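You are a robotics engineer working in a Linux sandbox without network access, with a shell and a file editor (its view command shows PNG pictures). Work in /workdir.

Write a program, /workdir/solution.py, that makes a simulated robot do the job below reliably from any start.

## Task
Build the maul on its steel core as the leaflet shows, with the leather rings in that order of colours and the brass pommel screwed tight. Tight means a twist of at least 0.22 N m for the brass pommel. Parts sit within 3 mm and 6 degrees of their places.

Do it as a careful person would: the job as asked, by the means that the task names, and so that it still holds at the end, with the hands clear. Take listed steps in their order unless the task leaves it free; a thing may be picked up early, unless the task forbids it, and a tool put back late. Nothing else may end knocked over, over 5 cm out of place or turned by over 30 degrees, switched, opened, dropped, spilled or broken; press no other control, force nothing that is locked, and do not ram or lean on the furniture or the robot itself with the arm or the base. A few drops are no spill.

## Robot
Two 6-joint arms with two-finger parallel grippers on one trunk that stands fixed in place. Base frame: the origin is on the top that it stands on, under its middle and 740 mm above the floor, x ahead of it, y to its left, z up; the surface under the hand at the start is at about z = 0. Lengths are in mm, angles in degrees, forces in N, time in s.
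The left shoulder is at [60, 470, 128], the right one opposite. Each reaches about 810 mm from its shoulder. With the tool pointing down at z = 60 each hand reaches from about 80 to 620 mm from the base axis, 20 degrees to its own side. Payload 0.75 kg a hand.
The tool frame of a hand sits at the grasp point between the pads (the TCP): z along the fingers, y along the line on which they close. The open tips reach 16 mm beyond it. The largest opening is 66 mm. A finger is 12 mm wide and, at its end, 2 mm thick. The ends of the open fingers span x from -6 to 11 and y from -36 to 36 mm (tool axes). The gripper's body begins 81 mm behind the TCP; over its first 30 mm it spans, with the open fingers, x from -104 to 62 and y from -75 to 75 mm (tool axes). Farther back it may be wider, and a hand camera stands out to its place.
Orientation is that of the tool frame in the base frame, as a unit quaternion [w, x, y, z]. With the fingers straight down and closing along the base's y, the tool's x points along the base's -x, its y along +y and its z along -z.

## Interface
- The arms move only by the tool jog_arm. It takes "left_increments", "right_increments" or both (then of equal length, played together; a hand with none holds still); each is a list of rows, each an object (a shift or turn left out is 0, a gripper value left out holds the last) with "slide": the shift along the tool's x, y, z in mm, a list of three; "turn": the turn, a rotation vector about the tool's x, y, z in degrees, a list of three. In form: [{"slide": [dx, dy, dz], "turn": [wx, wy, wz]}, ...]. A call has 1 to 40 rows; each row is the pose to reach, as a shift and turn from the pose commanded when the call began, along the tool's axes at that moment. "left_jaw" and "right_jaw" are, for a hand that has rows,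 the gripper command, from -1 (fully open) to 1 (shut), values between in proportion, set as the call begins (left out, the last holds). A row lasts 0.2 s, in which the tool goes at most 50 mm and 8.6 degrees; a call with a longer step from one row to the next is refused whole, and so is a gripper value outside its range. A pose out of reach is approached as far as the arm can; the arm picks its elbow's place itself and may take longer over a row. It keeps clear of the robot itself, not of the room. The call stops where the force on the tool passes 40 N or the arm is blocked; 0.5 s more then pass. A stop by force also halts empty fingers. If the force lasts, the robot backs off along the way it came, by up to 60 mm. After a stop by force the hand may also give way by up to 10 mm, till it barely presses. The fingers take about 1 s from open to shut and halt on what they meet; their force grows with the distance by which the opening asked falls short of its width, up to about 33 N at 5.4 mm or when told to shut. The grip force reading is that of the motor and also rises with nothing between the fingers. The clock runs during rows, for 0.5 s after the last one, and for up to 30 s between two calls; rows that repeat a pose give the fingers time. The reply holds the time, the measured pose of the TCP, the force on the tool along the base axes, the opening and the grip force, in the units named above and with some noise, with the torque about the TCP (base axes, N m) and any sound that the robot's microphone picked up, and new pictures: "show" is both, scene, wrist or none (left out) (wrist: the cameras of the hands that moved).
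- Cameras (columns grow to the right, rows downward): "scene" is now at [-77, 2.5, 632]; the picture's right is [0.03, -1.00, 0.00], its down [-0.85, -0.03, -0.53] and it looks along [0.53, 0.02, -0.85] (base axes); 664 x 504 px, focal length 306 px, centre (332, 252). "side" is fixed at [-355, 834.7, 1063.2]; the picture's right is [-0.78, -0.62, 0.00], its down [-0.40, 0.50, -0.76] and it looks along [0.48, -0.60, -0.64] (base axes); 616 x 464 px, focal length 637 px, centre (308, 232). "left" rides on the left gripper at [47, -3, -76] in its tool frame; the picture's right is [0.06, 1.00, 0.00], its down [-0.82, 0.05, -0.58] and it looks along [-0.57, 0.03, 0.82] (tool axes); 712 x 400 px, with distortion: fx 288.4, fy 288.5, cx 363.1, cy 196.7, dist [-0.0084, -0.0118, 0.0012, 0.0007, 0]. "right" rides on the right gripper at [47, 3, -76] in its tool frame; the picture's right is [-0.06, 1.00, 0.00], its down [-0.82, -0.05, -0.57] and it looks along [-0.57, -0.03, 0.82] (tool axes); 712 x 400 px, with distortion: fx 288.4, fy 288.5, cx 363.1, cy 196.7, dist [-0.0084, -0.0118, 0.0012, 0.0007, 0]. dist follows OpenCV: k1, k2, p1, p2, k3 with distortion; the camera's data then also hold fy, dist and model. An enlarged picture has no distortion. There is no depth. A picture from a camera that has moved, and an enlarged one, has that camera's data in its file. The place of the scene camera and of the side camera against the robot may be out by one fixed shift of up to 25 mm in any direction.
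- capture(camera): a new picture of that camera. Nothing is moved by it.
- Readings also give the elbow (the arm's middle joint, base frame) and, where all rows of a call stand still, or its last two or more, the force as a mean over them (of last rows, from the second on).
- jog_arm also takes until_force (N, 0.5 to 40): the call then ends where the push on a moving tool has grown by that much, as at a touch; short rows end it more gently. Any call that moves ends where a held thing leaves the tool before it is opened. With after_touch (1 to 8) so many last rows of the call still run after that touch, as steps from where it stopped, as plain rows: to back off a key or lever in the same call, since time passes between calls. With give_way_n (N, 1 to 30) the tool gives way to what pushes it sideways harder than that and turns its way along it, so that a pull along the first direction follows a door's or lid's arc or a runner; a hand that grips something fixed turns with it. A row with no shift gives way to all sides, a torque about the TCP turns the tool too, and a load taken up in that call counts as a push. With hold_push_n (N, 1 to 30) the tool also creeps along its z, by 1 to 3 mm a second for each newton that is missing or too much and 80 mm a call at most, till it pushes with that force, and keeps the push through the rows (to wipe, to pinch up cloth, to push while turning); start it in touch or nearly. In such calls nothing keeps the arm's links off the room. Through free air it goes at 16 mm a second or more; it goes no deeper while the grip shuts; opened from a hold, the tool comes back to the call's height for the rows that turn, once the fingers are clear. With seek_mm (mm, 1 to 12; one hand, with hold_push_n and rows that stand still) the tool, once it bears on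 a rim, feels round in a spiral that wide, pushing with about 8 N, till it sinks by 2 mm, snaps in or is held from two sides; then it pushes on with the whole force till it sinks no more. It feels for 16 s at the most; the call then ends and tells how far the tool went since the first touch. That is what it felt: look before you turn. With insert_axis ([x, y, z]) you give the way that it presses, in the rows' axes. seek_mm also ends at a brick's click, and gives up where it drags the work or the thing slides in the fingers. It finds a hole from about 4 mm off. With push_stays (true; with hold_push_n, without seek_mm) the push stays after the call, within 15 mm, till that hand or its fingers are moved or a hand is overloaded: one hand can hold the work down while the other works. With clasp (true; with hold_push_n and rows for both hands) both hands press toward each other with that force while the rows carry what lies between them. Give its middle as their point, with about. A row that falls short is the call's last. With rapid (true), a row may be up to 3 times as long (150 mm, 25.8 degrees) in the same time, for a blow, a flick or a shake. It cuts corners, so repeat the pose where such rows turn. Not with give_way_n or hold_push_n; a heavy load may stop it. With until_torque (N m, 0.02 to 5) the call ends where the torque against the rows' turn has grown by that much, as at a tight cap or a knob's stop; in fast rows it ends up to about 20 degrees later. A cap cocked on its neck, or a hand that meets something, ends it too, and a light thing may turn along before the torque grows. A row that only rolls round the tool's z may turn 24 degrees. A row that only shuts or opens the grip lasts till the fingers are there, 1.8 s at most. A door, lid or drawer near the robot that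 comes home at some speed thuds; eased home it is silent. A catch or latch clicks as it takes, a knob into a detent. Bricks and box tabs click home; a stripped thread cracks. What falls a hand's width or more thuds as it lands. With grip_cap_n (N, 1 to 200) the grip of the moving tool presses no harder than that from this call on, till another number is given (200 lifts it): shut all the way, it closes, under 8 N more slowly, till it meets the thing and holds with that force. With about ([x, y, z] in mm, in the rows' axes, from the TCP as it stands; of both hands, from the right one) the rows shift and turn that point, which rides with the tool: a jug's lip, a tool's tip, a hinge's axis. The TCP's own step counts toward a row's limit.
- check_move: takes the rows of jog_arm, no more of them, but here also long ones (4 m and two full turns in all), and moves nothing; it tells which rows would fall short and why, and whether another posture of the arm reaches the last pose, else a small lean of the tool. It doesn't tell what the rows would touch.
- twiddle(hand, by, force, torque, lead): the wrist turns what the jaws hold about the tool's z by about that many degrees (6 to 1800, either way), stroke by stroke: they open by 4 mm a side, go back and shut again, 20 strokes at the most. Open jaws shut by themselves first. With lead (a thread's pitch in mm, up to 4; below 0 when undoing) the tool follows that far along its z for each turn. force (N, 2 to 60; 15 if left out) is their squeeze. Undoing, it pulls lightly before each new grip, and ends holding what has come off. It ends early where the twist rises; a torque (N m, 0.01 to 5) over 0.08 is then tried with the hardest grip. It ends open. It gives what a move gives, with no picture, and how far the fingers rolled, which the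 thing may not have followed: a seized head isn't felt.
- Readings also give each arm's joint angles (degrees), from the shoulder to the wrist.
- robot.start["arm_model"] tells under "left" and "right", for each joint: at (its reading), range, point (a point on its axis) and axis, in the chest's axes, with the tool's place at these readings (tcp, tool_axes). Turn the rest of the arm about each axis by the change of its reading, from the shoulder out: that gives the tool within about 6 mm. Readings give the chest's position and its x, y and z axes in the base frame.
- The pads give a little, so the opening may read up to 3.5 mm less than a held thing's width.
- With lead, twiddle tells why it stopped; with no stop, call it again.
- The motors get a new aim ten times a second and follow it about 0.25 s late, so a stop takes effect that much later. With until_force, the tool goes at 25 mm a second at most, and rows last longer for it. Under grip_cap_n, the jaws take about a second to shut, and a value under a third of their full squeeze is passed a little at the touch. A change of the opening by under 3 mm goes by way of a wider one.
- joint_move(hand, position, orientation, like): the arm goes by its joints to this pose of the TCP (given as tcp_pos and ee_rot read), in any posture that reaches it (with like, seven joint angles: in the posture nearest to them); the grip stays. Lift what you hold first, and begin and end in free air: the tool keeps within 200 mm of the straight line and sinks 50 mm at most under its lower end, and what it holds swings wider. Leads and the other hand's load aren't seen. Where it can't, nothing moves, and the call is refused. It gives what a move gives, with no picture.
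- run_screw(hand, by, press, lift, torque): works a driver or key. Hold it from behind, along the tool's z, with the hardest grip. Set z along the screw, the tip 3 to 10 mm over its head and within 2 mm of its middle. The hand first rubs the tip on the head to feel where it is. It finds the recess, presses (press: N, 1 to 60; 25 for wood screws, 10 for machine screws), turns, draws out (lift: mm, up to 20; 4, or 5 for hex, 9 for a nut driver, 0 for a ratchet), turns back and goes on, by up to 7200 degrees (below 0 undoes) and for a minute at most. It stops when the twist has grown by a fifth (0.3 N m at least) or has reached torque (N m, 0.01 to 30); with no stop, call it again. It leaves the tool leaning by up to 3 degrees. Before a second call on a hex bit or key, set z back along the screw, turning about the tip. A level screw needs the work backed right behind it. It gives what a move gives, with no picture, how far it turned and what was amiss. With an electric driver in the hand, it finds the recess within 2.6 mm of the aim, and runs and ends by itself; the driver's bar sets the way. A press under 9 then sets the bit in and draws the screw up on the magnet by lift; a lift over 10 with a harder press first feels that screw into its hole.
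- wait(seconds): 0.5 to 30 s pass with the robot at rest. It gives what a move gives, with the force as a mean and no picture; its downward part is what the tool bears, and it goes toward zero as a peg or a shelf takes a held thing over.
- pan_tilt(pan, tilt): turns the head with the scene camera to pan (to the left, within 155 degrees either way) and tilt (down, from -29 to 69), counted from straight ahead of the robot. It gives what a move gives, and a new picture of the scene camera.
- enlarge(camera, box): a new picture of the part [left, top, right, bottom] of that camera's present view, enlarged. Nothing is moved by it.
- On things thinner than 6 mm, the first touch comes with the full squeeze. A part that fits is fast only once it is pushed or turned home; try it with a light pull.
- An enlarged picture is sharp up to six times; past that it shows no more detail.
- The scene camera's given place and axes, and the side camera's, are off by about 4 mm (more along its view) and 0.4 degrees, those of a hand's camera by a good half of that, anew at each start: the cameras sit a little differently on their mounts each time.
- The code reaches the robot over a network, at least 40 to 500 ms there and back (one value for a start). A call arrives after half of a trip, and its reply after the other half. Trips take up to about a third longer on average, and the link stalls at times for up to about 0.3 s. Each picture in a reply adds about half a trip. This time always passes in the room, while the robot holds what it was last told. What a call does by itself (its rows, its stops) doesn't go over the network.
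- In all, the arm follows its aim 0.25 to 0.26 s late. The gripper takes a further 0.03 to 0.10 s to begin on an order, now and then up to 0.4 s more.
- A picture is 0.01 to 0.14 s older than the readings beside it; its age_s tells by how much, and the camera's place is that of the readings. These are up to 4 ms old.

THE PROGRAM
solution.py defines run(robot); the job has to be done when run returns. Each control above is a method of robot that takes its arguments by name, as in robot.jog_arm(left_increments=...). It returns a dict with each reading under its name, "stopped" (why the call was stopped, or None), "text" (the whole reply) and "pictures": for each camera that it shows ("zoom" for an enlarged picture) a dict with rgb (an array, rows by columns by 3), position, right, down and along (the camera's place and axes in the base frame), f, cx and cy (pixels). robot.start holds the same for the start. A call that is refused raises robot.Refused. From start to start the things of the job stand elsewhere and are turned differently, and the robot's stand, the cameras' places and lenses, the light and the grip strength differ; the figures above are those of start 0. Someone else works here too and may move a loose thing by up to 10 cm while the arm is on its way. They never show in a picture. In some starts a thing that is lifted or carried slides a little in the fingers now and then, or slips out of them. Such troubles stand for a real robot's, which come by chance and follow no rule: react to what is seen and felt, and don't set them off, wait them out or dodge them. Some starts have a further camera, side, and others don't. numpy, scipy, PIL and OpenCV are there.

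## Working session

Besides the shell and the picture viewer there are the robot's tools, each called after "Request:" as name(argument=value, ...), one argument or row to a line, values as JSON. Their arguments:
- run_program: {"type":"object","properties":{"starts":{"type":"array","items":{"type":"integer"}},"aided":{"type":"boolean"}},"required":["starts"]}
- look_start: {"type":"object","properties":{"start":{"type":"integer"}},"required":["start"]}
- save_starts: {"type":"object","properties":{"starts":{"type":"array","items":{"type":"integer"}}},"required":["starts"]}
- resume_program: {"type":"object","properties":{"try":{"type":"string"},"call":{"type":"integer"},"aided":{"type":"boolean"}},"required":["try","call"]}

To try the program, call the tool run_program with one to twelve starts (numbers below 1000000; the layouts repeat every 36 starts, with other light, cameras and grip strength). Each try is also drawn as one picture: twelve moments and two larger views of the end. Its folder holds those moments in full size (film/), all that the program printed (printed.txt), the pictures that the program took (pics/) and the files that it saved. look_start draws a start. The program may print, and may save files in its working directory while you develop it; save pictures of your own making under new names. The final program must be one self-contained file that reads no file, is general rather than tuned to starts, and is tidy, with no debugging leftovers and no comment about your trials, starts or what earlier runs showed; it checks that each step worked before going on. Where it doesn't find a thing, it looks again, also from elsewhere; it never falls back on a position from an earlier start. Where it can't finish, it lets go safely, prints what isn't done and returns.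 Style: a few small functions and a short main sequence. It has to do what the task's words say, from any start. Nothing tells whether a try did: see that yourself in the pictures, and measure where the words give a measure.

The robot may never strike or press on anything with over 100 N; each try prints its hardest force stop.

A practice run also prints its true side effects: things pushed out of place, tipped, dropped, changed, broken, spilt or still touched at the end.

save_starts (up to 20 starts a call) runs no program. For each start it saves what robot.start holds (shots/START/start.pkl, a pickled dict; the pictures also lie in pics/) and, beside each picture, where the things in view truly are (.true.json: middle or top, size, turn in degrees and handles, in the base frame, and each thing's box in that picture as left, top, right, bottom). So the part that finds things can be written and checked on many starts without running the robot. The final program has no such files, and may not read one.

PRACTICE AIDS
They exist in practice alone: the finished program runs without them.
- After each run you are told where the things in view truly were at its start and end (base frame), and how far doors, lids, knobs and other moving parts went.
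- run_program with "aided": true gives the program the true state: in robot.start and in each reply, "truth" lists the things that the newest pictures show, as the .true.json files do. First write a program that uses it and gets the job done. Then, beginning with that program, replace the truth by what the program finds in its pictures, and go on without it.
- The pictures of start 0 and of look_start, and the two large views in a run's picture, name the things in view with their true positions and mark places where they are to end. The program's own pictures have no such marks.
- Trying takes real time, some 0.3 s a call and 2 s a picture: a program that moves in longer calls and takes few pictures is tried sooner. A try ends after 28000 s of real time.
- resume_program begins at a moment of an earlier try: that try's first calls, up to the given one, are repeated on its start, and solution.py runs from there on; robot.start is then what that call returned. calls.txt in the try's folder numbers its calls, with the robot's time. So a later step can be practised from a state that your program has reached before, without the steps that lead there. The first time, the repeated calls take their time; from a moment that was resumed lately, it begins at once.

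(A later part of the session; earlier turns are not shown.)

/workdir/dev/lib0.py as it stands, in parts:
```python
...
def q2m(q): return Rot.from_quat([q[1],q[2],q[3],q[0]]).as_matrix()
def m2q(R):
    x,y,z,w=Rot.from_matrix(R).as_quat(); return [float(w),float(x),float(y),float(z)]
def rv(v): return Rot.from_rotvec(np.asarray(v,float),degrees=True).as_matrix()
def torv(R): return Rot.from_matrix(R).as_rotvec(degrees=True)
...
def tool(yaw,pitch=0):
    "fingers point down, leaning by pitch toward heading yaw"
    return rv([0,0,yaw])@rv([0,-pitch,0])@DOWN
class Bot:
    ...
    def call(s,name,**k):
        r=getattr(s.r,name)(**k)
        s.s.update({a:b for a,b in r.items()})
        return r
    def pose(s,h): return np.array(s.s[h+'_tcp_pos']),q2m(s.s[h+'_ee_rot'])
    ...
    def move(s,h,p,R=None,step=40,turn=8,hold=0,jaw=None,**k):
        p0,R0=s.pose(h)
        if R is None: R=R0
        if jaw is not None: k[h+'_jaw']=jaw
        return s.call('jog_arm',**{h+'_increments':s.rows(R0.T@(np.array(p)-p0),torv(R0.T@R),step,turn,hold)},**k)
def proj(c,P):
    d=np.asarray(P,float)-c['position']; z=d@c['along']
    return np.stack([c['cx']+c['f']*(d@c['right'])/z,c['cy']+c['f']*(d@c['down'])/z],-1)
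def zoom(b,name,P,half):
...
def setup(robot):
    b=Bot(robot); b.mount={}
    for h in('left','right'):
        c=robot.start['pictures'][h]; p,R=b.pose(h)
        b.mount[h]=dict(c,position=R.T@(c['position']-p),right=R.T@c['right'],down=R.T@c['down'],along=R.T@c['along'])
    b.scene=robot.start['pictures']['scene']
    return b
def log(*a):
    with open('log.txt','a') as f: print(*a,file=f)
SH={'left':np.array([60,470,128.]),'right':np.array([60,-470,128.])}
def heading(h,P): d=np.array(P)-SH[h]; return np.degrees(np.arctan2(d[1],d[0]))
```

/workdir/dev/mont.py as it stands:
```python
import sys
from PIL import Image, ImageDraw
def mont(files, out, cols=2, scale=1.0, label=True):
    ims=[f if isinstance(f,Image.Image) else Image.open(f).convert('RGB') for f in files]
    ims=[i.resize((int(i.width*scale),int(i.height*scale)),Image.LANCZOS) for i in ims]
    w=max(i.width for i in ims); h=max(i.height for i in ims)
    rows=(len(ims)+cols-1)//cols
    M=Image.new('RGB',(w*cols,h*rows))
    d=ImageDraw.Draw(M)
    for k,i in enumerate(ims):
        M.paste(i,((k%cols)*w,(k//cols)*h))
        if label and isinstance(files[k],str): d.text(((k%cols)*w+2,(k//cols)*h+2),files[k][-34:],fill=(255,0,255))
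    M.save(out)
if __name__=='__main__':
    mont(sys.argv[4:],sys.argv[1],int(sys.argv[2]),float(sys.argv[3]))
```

View /workdir/tmp/a.png

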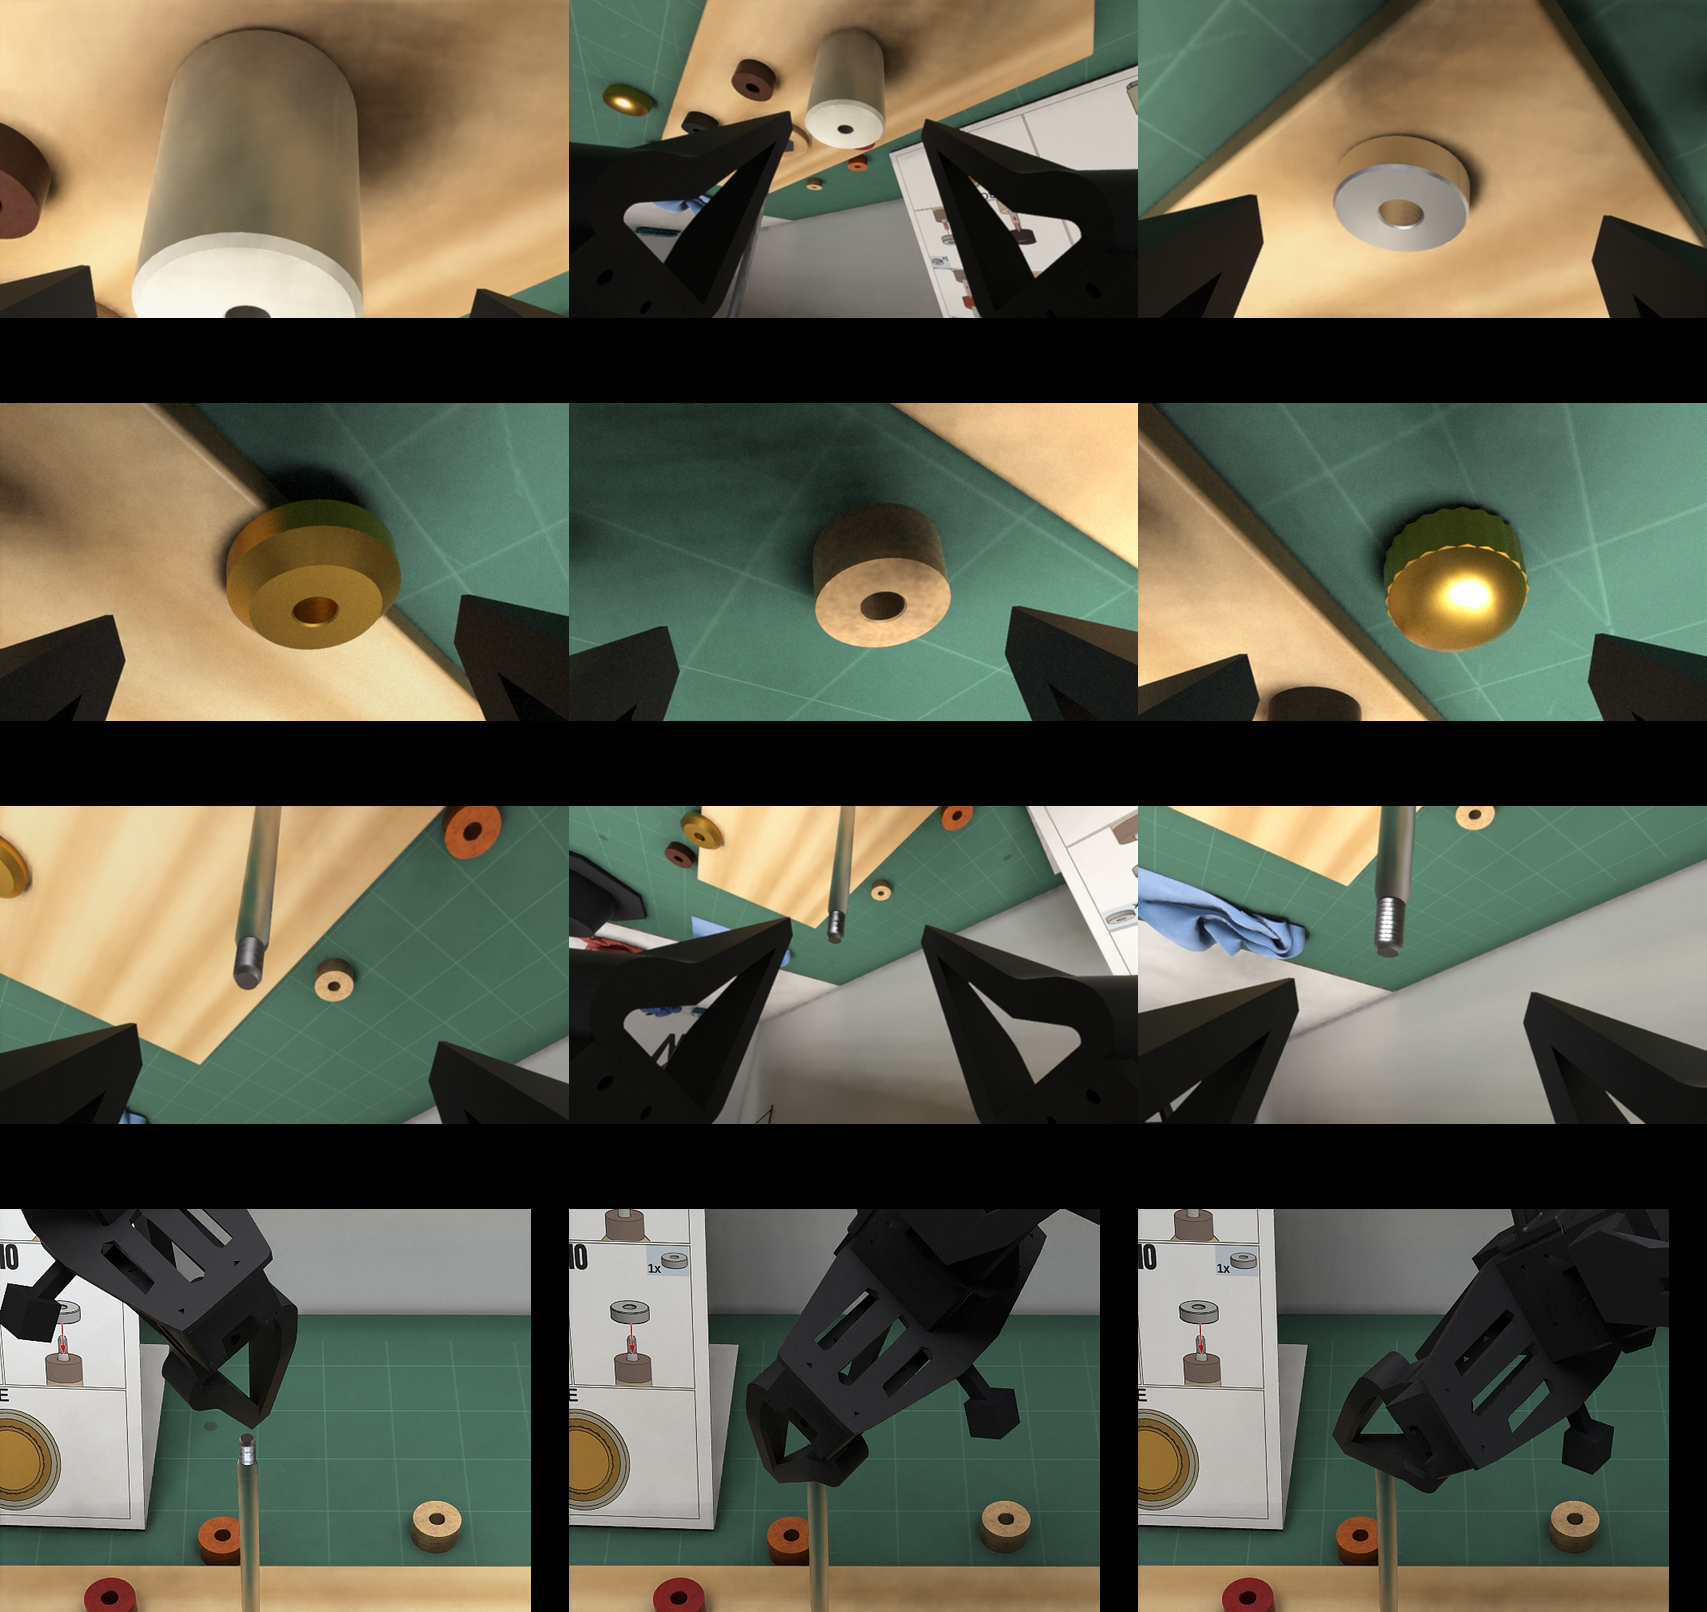

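```bash
cd /workdir && cat > dev/vis0.py <<'EOF'
import numpy as np, cv2
from scipy.spatial.transform import Rotation as Rot
from scipy.ndimage import map_coordinates
from lib0 import *
UP=np.array([0,0,1.])
def unit(v): v=np.asarray(v,float); return v/(np.linalg.norm(v,axis=-1,keepdims=True)+1e-12)
class View:
    def __init__(s,p):
        s.rgb=p['rgb']; s.eye=np.array(p['position'],float); s.R=np.array([p['right'],p['down'],p['along']]).T
        s.f=p['f']; s.c=np.array([p['cx']-.5,p['cy']-.5])
        g=cv2.GaussianBlur(np.log(s.rgb.astype(np.float32)+20),(0,0),1.0)
        s.gx=cv2.Sobel(g,-1,1,0)/8; s.gy=cv2.Sobel(g,-1,0,1)/8
    def project(s,P):
        d=(P-s.eye)@s.R; return s.c+s.f*d[...,:2]/np.maximum(d[...,2:],1)
    def edge(s,uv,n):
        m=uv.astype(np.float32)
        gx=cv2.remap(s.gx,m,None,cv2.INTER_LINEAR); gy=cv2.remap(s.gy,m,None,cv2.INTER_LINEAR)
        a=np.linalg.norm(gx*n[...,:1]+gy*n[...,1:],axis=-1); t=np.linalg.norm(gx*n[...,1:]-gy*n[...,:1],axis=-1)
        return np.maximum(a-t,0)
def outline(prof,hole,c,a,eye,n=60,prof2=None,hole2=None):
    prof=np.array(prof,float); p2=prof if prof2 is None else np.array(prof2,float); h2=hole if hole2 is None else hole2
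    v=eye-c; h=v@a; e0=v-h*a; d=np.linalg.norm(e0); e0=unit(e0); e1=np.cross(a,e0)
    seg=np.diff(prof,axis=0); N=np.vstack([[0,-1],unit(np.c_[seg[:,1],-seg[:,0]]),[0,1]])
    base=np.vstack([prof[:1],prof])
    phi=(np.arange(n)+.5)*2*np.pi/n
    front=N[:,:1]*(d*np.cos(phi)-base[:,:1])+N[:,1:]*(h-base[:,1:])>0
    E=np.outer(np.cos(phi),e0)+np.outer(np.sin(phi),e1); Tn=np.cross(a,E)
    P=[];T=[]
    for i,(r,z) in enumerate(p2):
        m=(front[i]|front[i+1]) if N[i]@N[i+1]<0.87 else front[i]^front[i+1]
        P.append(c+z*a+r*E[m]);T.append(Tn[m])
    for k,z in((0,p2[0,1]),(-1,p2[-1,1])):
        if hole and front[k,0]: P.append(c+z*a+h2*E[::2]);T.append(Tn[::2])
    for i in range(len(seg)):
        nr,nz=N[i+1]
        if nr<1e-3: continue
        cs=(prof[i,0]-nz*(h-prof[i,1])/nr)/d
        if abs(cs)<1:
            m=int(np.ceil(np.linalg.norm(seg[i])/1.7)); t=((np.arange(m)+.5)/m)[:,None]; rz=p2[i]+t*(p2[i+1]-p2[i])
            for sg in(1,-1):
                e=cs*e0+sg*np.sqrt(1-cs*cs)*e1
                P.append(c+rz[:,:1]*e+rz[:,1:]*a);T.append(np.tile(unit(seg[i,0]*e+seg[i,1]*a),(m,1)))
    return np.vstack(P),np.vstack(T)
def match(view,P,T,rng):
    uv=view.project(P); t=unit(view.project(P+.1*T)-uv); n=np.c_[-t[:,1],t[:,0]]
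    s=np.linspace(-rng,rng,int(rng*8)+1)
    g=view.edge(uv[:,None]+s[None,:,None]*n[:,None],n[:,None])
    pk=np.zeros_like(g,bool); pk[:,1:-1]=(g[:,1:-1]>=g[:,2:])&(g[:,1:-1]>g[:,:-2])
    sc=pk*g/(g+.02)*np.exp(-.7*(s/rng)**2)
    k=sc.argmax(1); i=np.arange(len(k))
    o=s[k]; q=uv+o[:,None]*n
    g3=view.edge(q[:,None]+np.array([-1.,0,1])[None,:,None]*n[:,None],n[:,None])
    o=o+np.clip(.5*(g3[:,2]-g3[:,0])/(2*g3[:,1]-g3[:,0]-g3[:,2]+1e-9),-.6,.6)
    return uv,n,o,sc[i,k]
def solve(J,o,w,rng,prior=None,pr=None):
    x=np.zeros(J.shape[1]); prior=np.zeros(J.shape[1])+1e-6 if prior is None else prior
    pr=x if pr is None else pr
    for sg in(rng/2,rng/3,rng/4,rng/5):
        W=w/(1+((o-J@x)/max(sg,.5))**2)**2
        x=np.linalg.solve(J.T@(W[:,None]*J)+np.diag(prior),J.T@(W*o)+prior*pr)
    return x,np.sum(w*(abs(o-J@x)<1))/len(w)
def shift_search(view,P,T,rng,step=2):
    uv=view.project(P); t=unit(view.project(P+.1*T)-uv); n=np.c_[-t[:,1],t[:,0]]
    g=np.arange(-rng,rng+1,step); S=np.stack(np.meshgrid(g,g),-1).reshape(-1,2)
    e=view.edge(uv[None]+S[:,None],n[None]); sc=(e/(e+.02)).mean(1)
    return S[sc.argmax()],sc.max()
def draw(view,P,im=None,col=(255,0,255)):
    im=view.rgb.copy() if im is None else im
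    for u,v in view.project(P):
        if 0<=u<im.shape[1]-1 and 0<=v<im.shape[0]-1: cv2.circle(im,(int(u*16),int(v*16)),12,col,-1,cv2.LINE_AA,4)
    return im
EOF
cat > dev/geom.py <<'EOF'
import pickle,sys
from vis0 import *
from mont import mont
from PIL import Image
S={'maul head':(lambda p:([(p[0]-p[1],-35),(p[0],-35+p[2]),(p[0],35-p[2]),(p[0]-p[1],35)],p[3]),[26,2,2,5.5]),
'brass guard':(lambda p:([(p[0],-7),(p[0],p[1]),(p[2],7)],p[3]),[21,-1,16,5.5]),
'leather grip ring':(lambda p:([(p[0],-8.5),(p[0],8.5)],p[1]),[16,5.5]),
'ferrule':(lambda p:([(p[0],-5),(p[0],5-p[1]),(p[0]-p[1],5)],p[2]),[16.5,1,5.5]),
'brass pommel':(lambda p:([(p[0],-11),(p[0],p[1]),(14,p[2]),(9,p[3]),(3,11)],0),[18,3,7,9.5])}
ims=[]
for run in('004_start3',):
  T,core,D=pickle.load(open(f'../runs/{run}/data.pkl','rb'))
  for d in D:
    if not (d['tag'].startswith('near') or d['tag']=='wide0') : continue
    t=T[int(d['tag'][4:])]; v=View(d['cam']); f,p=S[t['name']]; p=np.array(p,float)
    c=np.array(t['centre']);a=UP
    best=(0,)
    for k in(.9,.95,1,1.05,1.1):
        cc=v.eye+(c-v.eye)*k
        s,sc=shift_search(v,*outline(*f(p),cc,a,v.eye,30),120,3)
        if sc>best[0]: best=(sc,cc+v.R[:,:2]@s*((cc-v.eye)@v.R[:,2])/v.f)
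    c=best[1]
    for it,rng in enumerate((12,8,6,6,5,4,3,3,2,2,2)):
        P,Tn=outline(*f(p),c,a,v.eye); uv,n,o,w=match(v,P,Tn,rng)
        dP=[np.eye(3)[i]+0*P for i in range(3)]+[np.cross(np.eye(3)[i],P-c)*np.pi/180 for i in range(3)]
        for i in range(len(p)):
            p2,h2=f(p+np.eye(len(p))[i]); dP.append(outline(*f(p),c,a,v.eye,prof2=p2,hole2=h2)[0]-P)
        J=np.array([((v.project(P+.01*x)-uv)*n).sum(1)*100 for x in dP]).T
        x,sc=solve(J,o,w,rng,np.r_[[1e-3]*6,[1e5 if it<3 else 1]*len(p)])
        c=c+x[:3];a=rv(x[3:6])@a;p=p+x[6:]
    print(d['hand'],d['tag'],t['name'],np.round(p,2).tolist(),c-t['centre'],np.degrees(a[:2]),round(sc,2))
    ims.append(Image.fromarray(draw(v,outline(*f(p),c,a,v.eye)[0])))
mont([ims[i] for i in(0,1,5,6,9,10)],'../tmp/a.png',2,1)
EOF
cd dev && time python3 geom.py
```

```text
left near0 maul head [25.98, 1.67, 2.0, 5.52] [-2.2 -8.1 13.3] [-2.5  1.6] 0.35
left wide0 maul head [25.53, 1.94, 1.96, 5.08] [-3.3 -6.4 11.8] [-3.1  2.4] 0.65
left near3 leather grip ring [16.56, 5.82] [  1.3 -10.4   5.3] [-3.1  2.4] 0.77
left near5 leather grip ring [16.37, 5.66] [  1.7 -10.1   6.3] [-3.3  2.4] 0.75
left near7 leather grip ring [16.39, 5.68] [ -1.  -12.2   5.8] [-2.8  2.8] 0.73
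left near8 ferrule [18.43, 0.81, 6.33] [  7.1 -14.    1.6] [-3.3  2. ] 0.73
right near1 brass guard [21.45, -0.95, 16.18, 5.76] [-4.9  4.9  6.1] [-2.5 -0.5] 0.66
right near2 leather grip ring [16.56, 5.75] [-2.1  5.8  4.1] [-2.7 -0.3] 0.76
right near4 leather grip ring [16.38, 5.78] [-5.9  7.8  3.7] [-2.5 -1.1] 0.81
right near6 leather grip ring [16.52, 5.85] [-2.9  5.9  3.2] [-2.8  0. ] 0.8
right near9 brass pommel [18.15, 3.36, 6.94, 9.5] [-6.2  7.3  5.1] [-0.9 -3.3] 0.52
real	0m6.710s
user	0m6.642s
sys	0m0.751s
```

View /workdir/tmp/a.png

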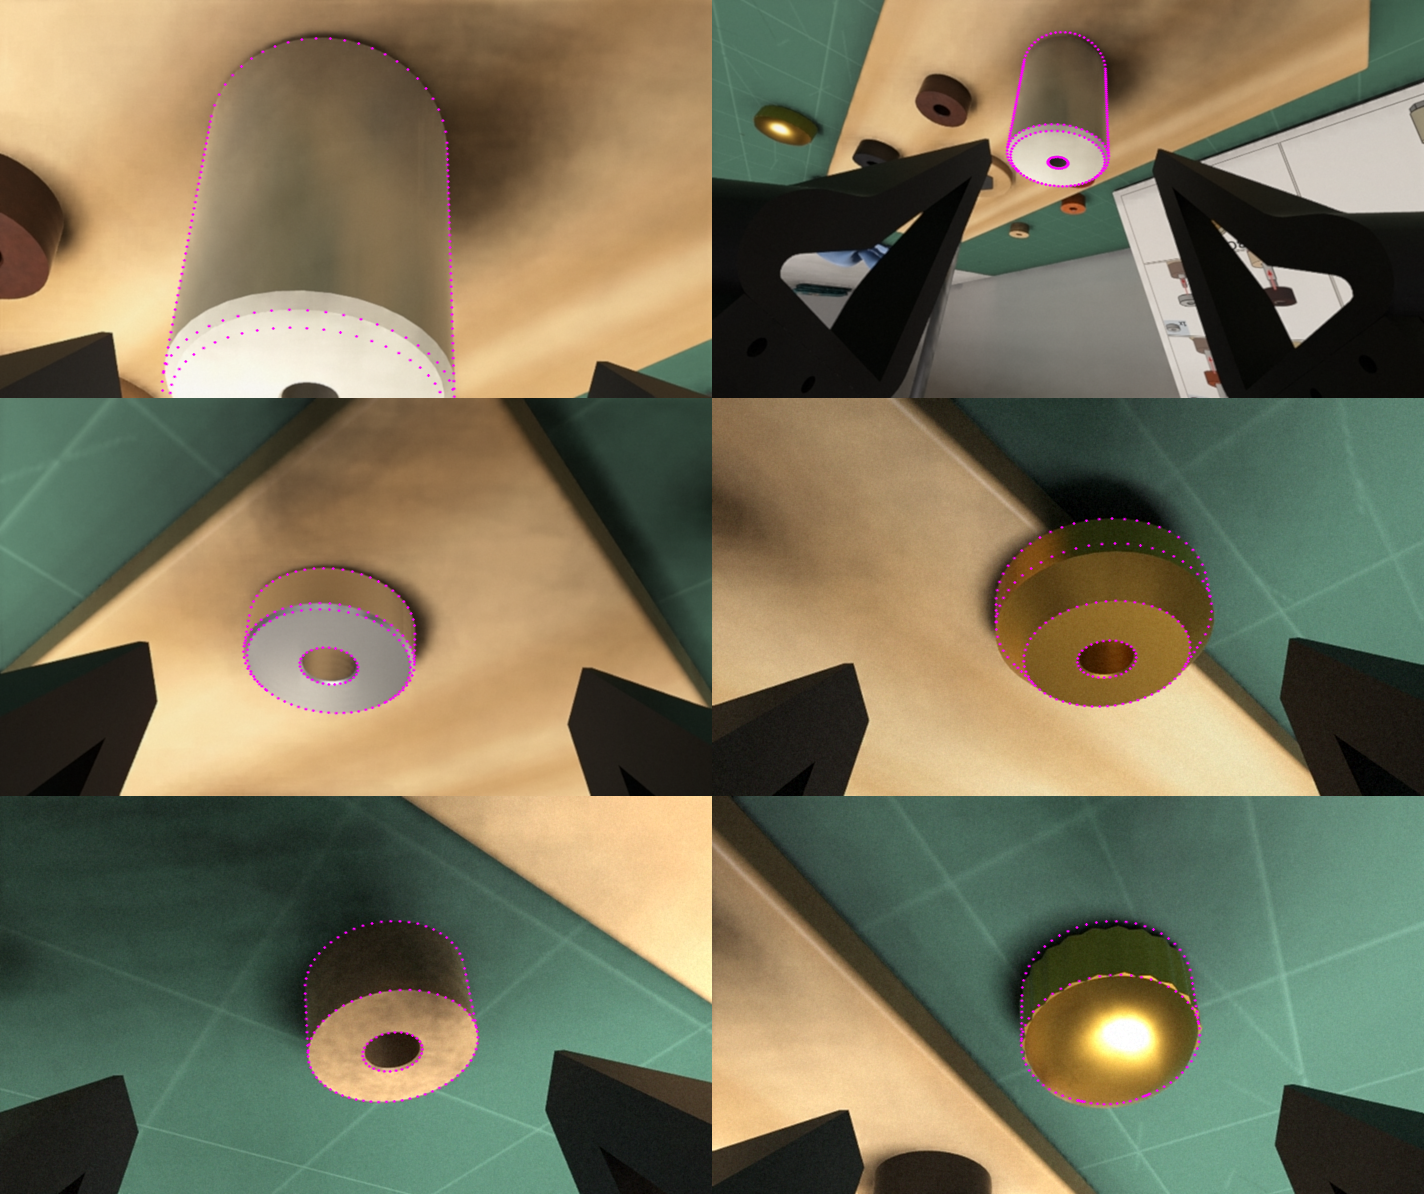

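```bash
cd /workdir && cat dev/lib0.py > solution.py; cat >> solution.py <<'EOF'
def run(robot):
    b=setup(robot); D=[]
    core=np.array([t for t in robot.start['truth'] if t['name']=='maul core'][0]['centre'])
    def park(h):
        sg=1 if h=='left' else -1
        b.move(h,[290,sg*330,290],tool(-sg*30))
        b.move(h,[300,sg*560,250],tool(sg*20))
    def keep(tag,c,h=None): D.append(dict(tag=tag,cam=c,hand=h,s={k:v for k,v in b.s.items() if k!='pictures'}))
    park('left')
    b.scene=b.call('pan_tilt',pan=-20,tilt=40)['pictures']['scene']
    h='right'
    P=np.array([230,-170,270.]); v=P+[0,0,50]-b.scene['position']; v/=np.linalg.norm(v)
    # tool z square to the line of sight
    z=np.array([0.1,.7,-.5]); z-=v*(z@v); z/=np.linalg.norm(z)
    y=-v; R=np.array([np.cross(y,z),y,z]).T
    log(R)
    for roll in(0,90):
        RR=R@rv([0,0,roll]); b.move(h,P,RR,hold=2); log(b.s['stopped'],b.s['right_joint angles'])
        keep(f'grip{roll}',zoom(b,'scene',P-z*90,190),h)
    P=np.array([core[0],core[1],231]); R=tool(heading(h,P),35)
    b.move(h,[230,-170,290],R)
    b.move(h,P+[0,0,30],R,hold=2)
    def st(tag): log(tag,b.s['t'],b.pose(h)[0]-P,b.s[h+'_joint angles'],b.s[h+'_wrist_force'])
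    def jog(ds):
        R0=b.pose(h)[1]; b.call('jog_arm',right_increments=[dict(slide=(R0.T@np.array(d,float)).tolist()) for d in ds])
    st('arr')
    for k in range(4): b.call('wait',seconds=1.5); st('wait')
    rad=np.r_[-R[:2,0],0]; rad/=np.linalg.norm(rad); tan=np.cross([0,0,1],rad)
    for nm,e in(('tan',tan),('rad',rad),('z',np.array([0,0,1.]))):
        keep(nm,zoom(b,h,P,40),h)
        for s in(1,1,1,-1,-1,-1,-1,1):
            jog([e*s*2]); st(f'{nm}{s*2:+d}'); keep(nm,zoom(b,h,P,40),h)
    pickle.dump((core,D),open('data.pkl','wb'))
EOF
```

```text
(no output)
```

Request:
run_program(
  starts=[3],
  aided=true,
)

```text
start 3: the program ran to its end; ended at 52 s after 64 calls; force stops 0; side effects: none; picture: runs/005_start3/film.png
truly, at the start (base frame, mm): maul head middle [345.0, 162.0, 47.0], turned 45.0 degrees; brass guard middle [254.0, -188.0, 19.0], turned 121.0 degrees; leather grip ring middle [228.0, -259.0, 9.0], turned -119.0 degrees; leather grip ring middle [492.0, 27.0, 9.0], turned -17.0 degrees; leather grip ring middle [281.0, -29.0, 21.0], turned 68.0 degrees; leather grip ring middle [428.0, 97.0, 21.0], turned -132.0 degrees; leather grip ring middle [507.0, -119.0, 9.0], turned 115.0 degrees; leather grip ring middle [298.0, 89.0, 21.0], turned 147.0 degrees; ferrule middle [283.0, 253.0, 17.0], turned -126.0 degrees; brass pommel middle [215.0, -59.0, 11.0], turned 9.0 degrees; maul core middle [360.0, 5.0, 122.0], turned -90.0 degrees; maul kit board middle [360.0, 5.0, 12.0], turned -90.0 degrees; leaflet middle [612.0, 288.0, 133.0], turned -92.0 degrees; polishing cloth middle [354.0, 483.0, 15.0], its own corners [[396.0, 429.0, 1.0], [434.0, 554.0, 1.0], [428.0, 555.0, 1.0], [255.0, 512.0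, 1.0]], 36% lying open
truly, at the end (base frame, mm): maul head middle [345.0, 162.0, 47.0], turned 45.0 degrees; brass guard middle [254.0, -188.0, 19.0], turned 121.0 degrees; leather grip ring middle [228.0, -259.0, 9.0], turned -119.0 degrees; leather grip ring middle [492.0, 27.0, 9.0], turned -17.0 degrees; leather grip ring middle [281.0, -29.0, 21.0], turned 68.0 degrees; leather grip ring middle [428.0, 97.0, 21.0], turned -132.0 degrees; leather grip ring middle [507.0, -119.0, 9.0], turned 115.0 degrees; leather grip ring middle [298.0, 89.0, 21.0], turned 147.0 degrees; ferrule middle [283.0, 253.0, 17.0], turned -126.0 degrees; brass pommel middle [215.0, -59.0, 11.0], turned 9.0 degrees; maul core middle [360.0, 5.0, 122.0], turned -90.0 degrees; maul kit board middle [360.0, 5.0, 12.0], turned -90.0 degrees; polishing cloth middle [354.0, 483.0, 15.0], its own corners [[396.0, 429.0, 1.0], [434.0, 554.0, 1.0], [428.0, 555.0, 1.0], [255.0, 512.0, 1.0]], 36% lying open; leaflet middle [612.0, 288.0, 133.0], turned -92.0 degrees
```

```bash
cd /workdir; cat runs/005_*/log.txt; cd dev; cat > t1.py <<'EOF'
import pickle
from vis0 import *
from mont import mont
from PIL import Image
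core,D=pickle.load(open('../runs/005_start3/data.pkl','rb'))
ims=[]
for d,ax in zip(D[:2],(0,1)):
    v=View(d['cam']); p=np.array(d['s']['right_tcp_pos']);R=q2m(d['s']['right_ee_rot'])
    zz,xx=np.meshgrid(np.arange(-260,40,.4),np.arange(-130,130,.4))
    P=p+zz[...,None]*R[:,2]+xx[...,None]*R[:,ax]
    im=cv2.remap(v.rgb,v.project(P).astype(np.float32),None,cv2.INTER_LINEAR)
    im=(255*(im/255.)**.6).astype(np.uint8)
    for z in range(-260,40,20):
        u=int((z+260)/.4); im[::4,u]=(255,0,0); cv2.putText(im,str(z),(u,10),0,.35,(255,255,0))
    for x in range(-120,130,20):
        u=int((x+130)/.4); im[u,::4]=(255,0,0); cv2.putText(im,str(x),(0,u),0,.35,(255,255,0))
    ims.append(Image.fromarray(im))
mont(ims,'../tmp/a.png',2,1)
EOF
python3 t1.py
```

```text
[[-0.8 -0.6 -0. ]
 [-0.3  0.3  0.9]
 [-0.6  0.7 -0.4]]
None [32.6, -25.4, 0.0, 129.9, 70.9, 57.6, -39.7]
None [33.3, -25.7, 0.0, 130.1, 71.1, 56.9, 50.1]
arr 18.2 [-3.7 -2.4 33.7] [57.9, 16.8, 0.0, 67.6, 0.0, 60.2, -0.2] [-12.7, -16.8, -10.1]
wait 20.3 [-3.5 -2.3 34.1] [57.9, 16.8, 0.0, 67.5, 0.1, 60.2, -0.2] [-9.7, -15.6, -7.3]
wait 22.4 [-3.  -2.2 34.4] [57.9, 16.9, 0.0, 67.4, 0.1, 60.3, -0.2] [-7.8, -13.3, -6.1]
wait 24.6 [-2.8 -2.1 34.6] [57.8, 16.9, 0.0, 67.3, 0.1, 60.3, -0.2] [-6.6, -10.3, -5.0]
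wait 26.7 [-2.6 -2.  34.6] [57.8, 16.9, 0.0, 67.3, 0.1, 60.3, -0.2] [-5.8, -8.8, -3.1]
tan+2 27.8 [-2.8 -2.4 34.4] [57.8, 17.0, 0.0, 67.2, 0.1, 60.5, -0.2] [-11.1, -16.7, -10.1]
tan+2 28.8 [-4.6 -0.8 34.4] [58.1, 17.0, 0.0, 67.1, -0.1, 60.5, 0.0] [-9.2, -17.4, -9.6]
tan+2 29.8 [-6.4  0.4 34.6] [58.4, 17.0, 0.0, 67.0, -0.2, 60.6, 0.3] [-9.9, -17.7, -10.1]
tan-2 30.8 [-6.7  0.7 34.7] [58.4, 17.0, 0.0, 67.0, -0.3, 60.6, 0.4] [-11.1, -17.1, -9.8]
tan-2 31.8 [-5.4 -0.1 34.9] [58.2, 17.0, 0.0, 67.0, -0.2, 60.6, 0.3] [-7.7, -9.3, -5.3]
tan-2 32.9 [-3.8 -1.  34.9] [58.0, 17.0, 0.0, 66.9, 0.0, 60.6, 0.0] [-6.6, -10.6, -6.3]
tan-2 33.9 [-1.9 -1.9 35.1] [57.7, 17.1, 0.0, 66.9, 0.2, 60.6, -0.4] [-10.1, -12.9, -7.9]
tan+2 34.9 [-1.9 -1.9 35.2] [57.7, 17.1, 0.0, 66.9, 0.2, 60.7, -0.4] [-8.2, -14.5, -8.5]
rad+2 36.3 [-2.  -1.4 35.5] [57.8, 17.2, 0.0, 66.6, 0.2, 60.8, -0.4] [-10.7, -18.4, -10.3]
rad+2 37.3 [-0.8  0.3 35.7] [57.8, 17.7, 0.0, 65.9, 0.2, 61.1, -0.4] [-10.9, -18.2, -9.4]
rad+2 38.3 [ 0.3  2.  35.8] [57.8, 18.1, 0.0, 65.2, 0.2, 61.3, -0.4] [-9.9, -18.3, -10.5]
rad-2 39.3 [ 0.3  2.2 36. ] [57.8, 18.1, 0.0, 65.1, 0.2, 61.3, -0.4] [-3.9, -6.9, -2.9]
rad-2 40.4 [-0.6  1.2 31.9] [57.8, 18.2, 0.0, 65.7, 0.1, 61.3, -0.4] [7.9, 10.8, 8.1]
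rad-2 41.4 [-0.4  0.6 25.9] [57.8, 18.2, 0.0, 66.6, 0.0, 60.7, -0.4] [9.5, 15.9, 7.8]
rad-2 42.4 [-1.   0.  22.7] [57.8, 18.1, 0.0, 67.2, -0.1, 60.5, -0.4] [11.2, 17.2, 8.0]
rad+2 43.4 [-1.2 -0.1 22.6] [57.8, 18.1, 0.0, 67.2, -0.1, 60.5, -0.4] [1.5, 0.1, -3.3]
z+2 44.6 [-1.3 -0.2 22.9] [57.8, 18.1, 0.0, 67.2, -0.1, 60.6, -0.4] [-3.2, -4.7, -9.1]
z+2 45.7 [-1.2 -0.8 25.5] [57.8, 18.1, 0.0, 66.8, -0.1, 61.1, -0.4] [-3.9, -6.3, -9.5]
z+2 46.8 [-1.4 -0.5 29.7] [57.8, 18.0, 0.0, 66.1, -0.1, 61.5, -0.4] [-4.7, -8.1, -9.8]
z-2 47.8 [-1.3 -0.4 30.1] [57.8, 18.0, 0.0, 66.1, -0.1, 61.5, -0.4] [1.7, 2.3, 0.0]
z-2 48.8 [-0.9  0.4 30.8] [57.8, 18.0, 0.0, 66.1, -0.1, 61.2, -0.4] [5.8, 9.0, 5.4]
z-2 49.9 [-0.6  0.7 29.7] [57.8, 18.0, 0.0, 66.3, -0.1, 60.9, -0.4] [7.2, 13.0, 8.7]
z-2 50.9 [-0.7  0.9 27.4] [57.8, 18.0, 0.0, 66.7, -0.1, 60.4, -0.4] [8.1, 12.7, 8.2]
z+2 52.1 [-0.8  0.8 27.2] [57.9, 18.0, 0.0, 66.8, -0.1, 60.4, -0.4] [6.2, 9.6, 4.0]
```

View /workdir/tmp/a.png

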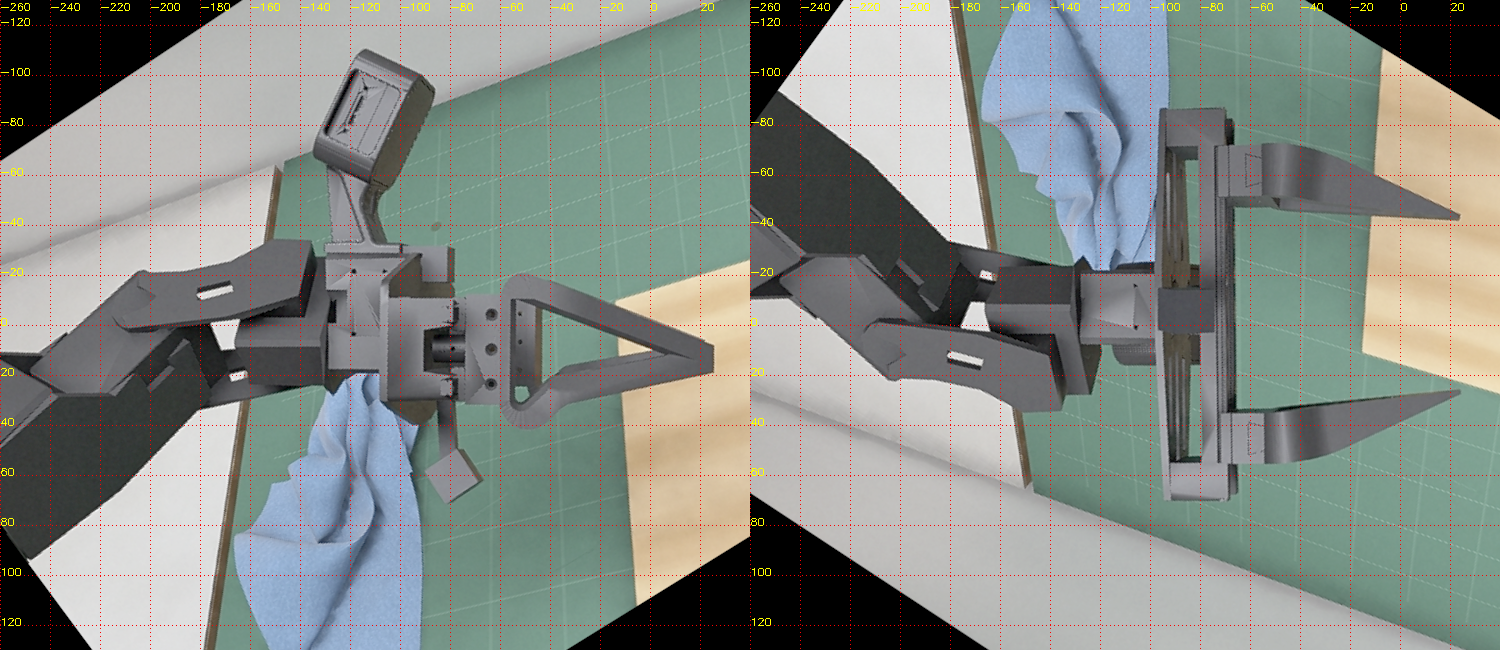

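```bash
cd /workdir/dev; cat > t1.py <<'EOF'
import pickle
from vis0 import *
from mont import mont
from PIL import Image
core,D=pickle.load(open('../runs/005_start3/data.pkl','rb'))
ims=[]
f=lambda p:([(5,-60),(5,-p[0]-p[1]),(p[2],-p[0]),(p[2],-p[3]),(p[4],0)],0)
for k,d in enumerate(D[2:]):
    v=View(d['cam']); p=np.array([14,2,4,2,2.7]); c=np.array([core[0],core[1],231.]); a=unit([-.05,-.02,1])
    best=(0,)
    for kk in(.85,.9,.95,1,1.05):
        cc=v.eye+(c-v.eye)*kk
        s,sc=shift_search(v,*outline(*f(p),cc,a,v.eye,12),160,3)
        if sc>best[0]: best=(sc,cc+v.R[:,:2]@s*((cc-v.eye)@v.R[:,2])/v.f)
    c=best[1]
    for it,rng in enumerate((8,6,6,5,4,3,3,2,2,2)):
        P,Tn=outline(*f(p),c,a,v.eye,20); uv,n,o,w=match(v,P,Tn,rng)
        dP=[np.eye(3)[i]+0*P for i in range(3)]+[np.cross(np.eye(3)[i],P-c)*np.pi/180 for i in range(3)]
        for i in range(len(p)):
            p2,h2=f(p+np.eye(len(p))[i]); dP.append(outline(*f(p),c,a,v.eye,20,prof2=p2,hole2=h2)[0]-P)
        J=np.array([((v.project(P+.01*x)-uv)*n).sum(1)*100 for x in dP]).T
        x,sc=solve(J,o,w,rng,np.r_[[1e-3]*3,[1]*3,[1e5 if it<1 else 1]*len(p)])
        c=c+x[:3];a=rv(x[3:6])@a;p=p+x[6:]
    print(d['tag'],np.array(d['s']['right_tcp_pos']),np.round(p,2).tolist(),c-[core[0],core[1],231.],np.degrees(a[:2]),round(sc,2))
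    ims.append(Image.fromarray(draw(v,outline(*f(p),c,a,v.eye,20)[0])))
mont([ims[0],Image.fromarray(D[19]['cam']['rgb'])],'../tmp/a.png',2,1.2)
EOF
python3 t1.py
```

```text
tan [357.4   3.  265.6] [13.9, 3.81, 3.94, 2.04, 2.99] [-4.5  6.   3.7] [-2.9 -1. ] 0.52
tan [357.2   2.6 265.4] [13.46, 3.2, 3.99, 2.19, 3.01] [-4.3  6.   3.3] [-2.5 -0.3] 0.52
tan [355.4   4.2 265.4] [12.37, 4.48, 3.98, 2.22, 3.0] [-4.3  6.   3.6] [-2.7 -0.6] 0.51
tan [353.6   5.4 265.6] [12.82, 3.8, 3.97, 2.14, 3.0] [-4.5  6.2  3.6] [-2.6 -0.5] 0.56
tan [353.3   5.7 265.7] [12.57, 4.15, 3.98, 2.03, 2.99] [-4.5  6.2  3.6] [-2.6 -0.5] 0.55
tan [354.6   4.9 265.9] [13.05, 3.61, 3.97, 2.21, 3.01] [-4.4  5.9  3.7] [-2.6 -0.4] 0.51
tan [356.2   4.  265.9] [13.86, 0.95, 4.19, 2.01, 2.73] [-1.5  9.4  9.8] [-2.6 -2.2] 0.26
tan [358.1   3.1 266.1] [13.72, 4.11, 3.96, 1.95, 3.0] [-4.3  5.8  3.5] [-2.8 -0.8] 0.51
tan [358.1   3.1 266.2] [13.83, 2.87, 3.96, 1.92, 2.99] [-4.3  5.7  3.6] [-2.7 -0.8] 0.52
rad [358.1   3.1 266.2] [14.47, 1.16, 4.4, 1.45, 2.91] [-1.6  9.1 12.8] [-2.9 -2.9] 0.27
rad [358.    3.6 266.5] [14.15, 1.44, 4.2, 1.66, 2.73] [-1.6  9.7 12.6] [-3.3 -3.1] 0.25
rad [359.2   5.3 266.7] [13.54, 3.22, 3.97, 1.87, 3.02] [-4.3  5.8  3.4] [-2.6 -0.5] 0.54
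rad [360.3   7.  266.8] [12.53, 2.98, 3.95, 1.91, 2.98] [-4.5  5.3  3.5] [-2.9 -1.1] 0.55
rad [360.3   7.2 267. ] [12.7, 3.73, 3.95, 2.24, 2.72] [-4.4  5.3  2.4] [-2.9 -1. ] 0.44
rad [359.4   6.2 262.9] [13.65, 3.85, 3.95, 1.89, 3.01] [-4.6  5.8  3.3] [-2.7 -0.7] 0.54
rad [359.6   5.6 256.9] [13.52, 3.85, 3.95, 1.91, 3.01] [-4.7  5.8  3.5] [-2.6 -0.6] 0.49
rad [359.    5.  253.7] [13.82, 3.48, 3.94, 1.94, 3.0] [-5.   5.9  3.4] [-2.7 -0.7] 0.49
rad [358.8   4.9 253.6] [13.67, 3.58, 3.95, 1.86, 3.04] [-4.9  6.1  3.2] [-2.5 -0.2] 0.48
z [358.8   4.9 253.6] [13.74, 3.57, 3.96, 1.91, 3.01] [-5.   5.9  3.4] [-2.8 -0.7] 0.46
z [358.7   4.8 253.9] [13.77, 3.6, 3.97, 2.23, 3.01] [-5.   5.9  3.4] [-2.8 -0.7] 0.46
z [358.8   4.2 256.5] [13.68, 3.66, 3.95, 2.18, 3.02] [-4.6  6.2  3.4] [-2.6 -0.3] 0.48
z [358.6   4.5 260.7] [12.9, 1.97, 3.99, 1.61, 2.69] [-1.2 11.  11.6] [-2.5 -1.7] 0.27
z [358.7   4.6 261.1] [13.37, 3.2, 3.96, 2.18, 3.01] [-4.6  6.   3.3] [-2.6 -0.4] 0.51
z [359.1   5.4 261.8] [14.35, 2.42, 3.8, 1.75, 3.32] [-0.9 11.4 -1.4] [-3.6 -2. ] 0.34
z [359.4   5.7 260.7] [13.66, 3.81, 3.97, 2.06, 3.01] [-4.5  6.   3.4] [-2.6 -0.4] 0.52
z [359.3   5.9 258.4] [13.38, 3.24, 3.95, 2.16, 3.01] [-4.6  6.   3.4] [-2.6 -0.4] 0.51
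z [359.2   5.8 258.2] [13.79, 3.72, 3.96, 2.19, 3.0] [-4.6  5.9  3.4] [-2.7 -0.5] 0.51
```

View /workdir/tmp/a.png

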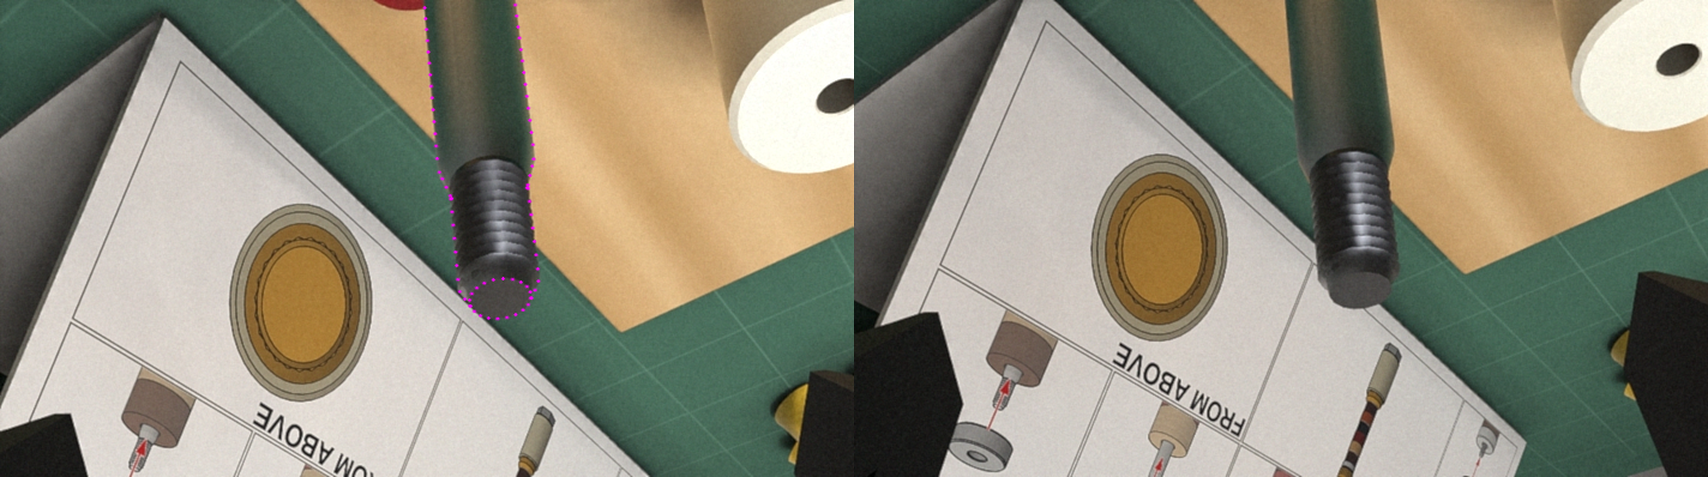

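```bash
cd /workdir && cat > dev/kin0.py <<'EOF'
L1,L2,L3=305.9,300.0,199.75
def rx(a): return rv([a,0,0])
def ry(a): return rv([0,a,0])
def rz(a): return rv([0,0,a])
def fk(h,q):
    A=rz(q[0]); F=A@ry(q[1]+q[2]-90); R=F@rx(q[3])@ry(q[4])@rx(q[5])@ry(90)
    return SH[h]+L1*(A@ry(q[1]-78.77))[:,0]+L2*F[:,0]+L3*R[:,2],R
def ik(h,p,R):
    w=p-L3*R[:,2]-SH[h]; d=np.linalg.norm(w); D=np.degrees
    bend=D(np.arccos((d*d-L1*L1-L2*L2)/(2*L1*L2)))
    up=D(np.arcsin(w[2]/d)+np.arccos((d*d+L1*L1-L2*L2)/(2*d*L1)))
    q=[D(np.arctan2(w[1],w[0])),78.77-up,bend+11.23]
    M=(rz(q[0])@ry(q[1]+q[2]-90)).T@R@ry(-90)
    return np.array(q+[D(np.arctan2(M[1,0],-M[2,0])),D(np.arccos(M[0,0])),D(np.arctan2(M[0,1],M[0,2]))])
def jac(h,q):
    p,R=fk(h,q); J=[]
    for i in range(6):
        p2,R2=fk(h,q+np.eye(6)[i]*.01); J.append(np.r_[(p2-p)/1000/np.radians(.01),torv(R2@R.T)/.01])
    return np.array(J).T
EOF
cat dev/lib0.py dev/kin0.py > solution.py; cat >> solution.py <<'EOF'
def run(robot):
    b=setup(robot)
    np.set_printoptions(precision=2,formatter={'float':lambda x:f'{x:6.2f}'})
    for h,sg in(('right',1),):
        aim=list(b.pose(h))
        def play(qs):
            rows=[]
            for q in qs:
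                p,R=fk(h,q); rows.append(dict(slide=(aim[1].T@(p-aim[0])).tolist(),turn=torv(aim[1].T@R).tolist()))
            b.call('jog_arm',**{h+'_increments':rows}); aim[:]=p,R
        def st(tag):
            q=ik(h,*b.pose(h)); qc=ik(h,*aim); tau=jac(h,q).T@np.r_[b.s[h+'_wrist_force'],b.s[h+'_ft_torque']]
            log(f'{tag:6s}',b.s['t'],qc-q,tau,b.s['stopped'] or '')
        def go(q,step,hold=0):
            q0=ik(h,*aim); n=int(np.ceil(abs(q-q0).max()/step)); play([q0+(q-q0)*min(1,(i+1)/n) for i in range(n+hold)])
        st('start')
        for P,yaw,th in(([330,-60,300],57,35),([330,-300,120],32,35),([200,-250,120],90,20)):
            q=ik(h,np.array(P,float),tool(yaw,th)); go(q,2.5); st('fast'); log(q,b.s[h+'_joint angles'],ik(h,*b.pose(h)))
            go(q-2,1);st('-')
            go(q,1);st('+')
            go(q+2,1,2);st('+hold')
            go(q,1,2);st('-hold')
            go(q-2,.25);st('-slow')
            go(q+1,3);st('+step')
        p,R=fk(h,q)
        b.call('joint_move',hand=h,position=p.tolist(),orientation=m2q(R)); aim[:]=p,R; st('jmove')
        go(q-2,1);st('-')
        go(q,1);st('+')
EOF
```

```text
(no output)
```

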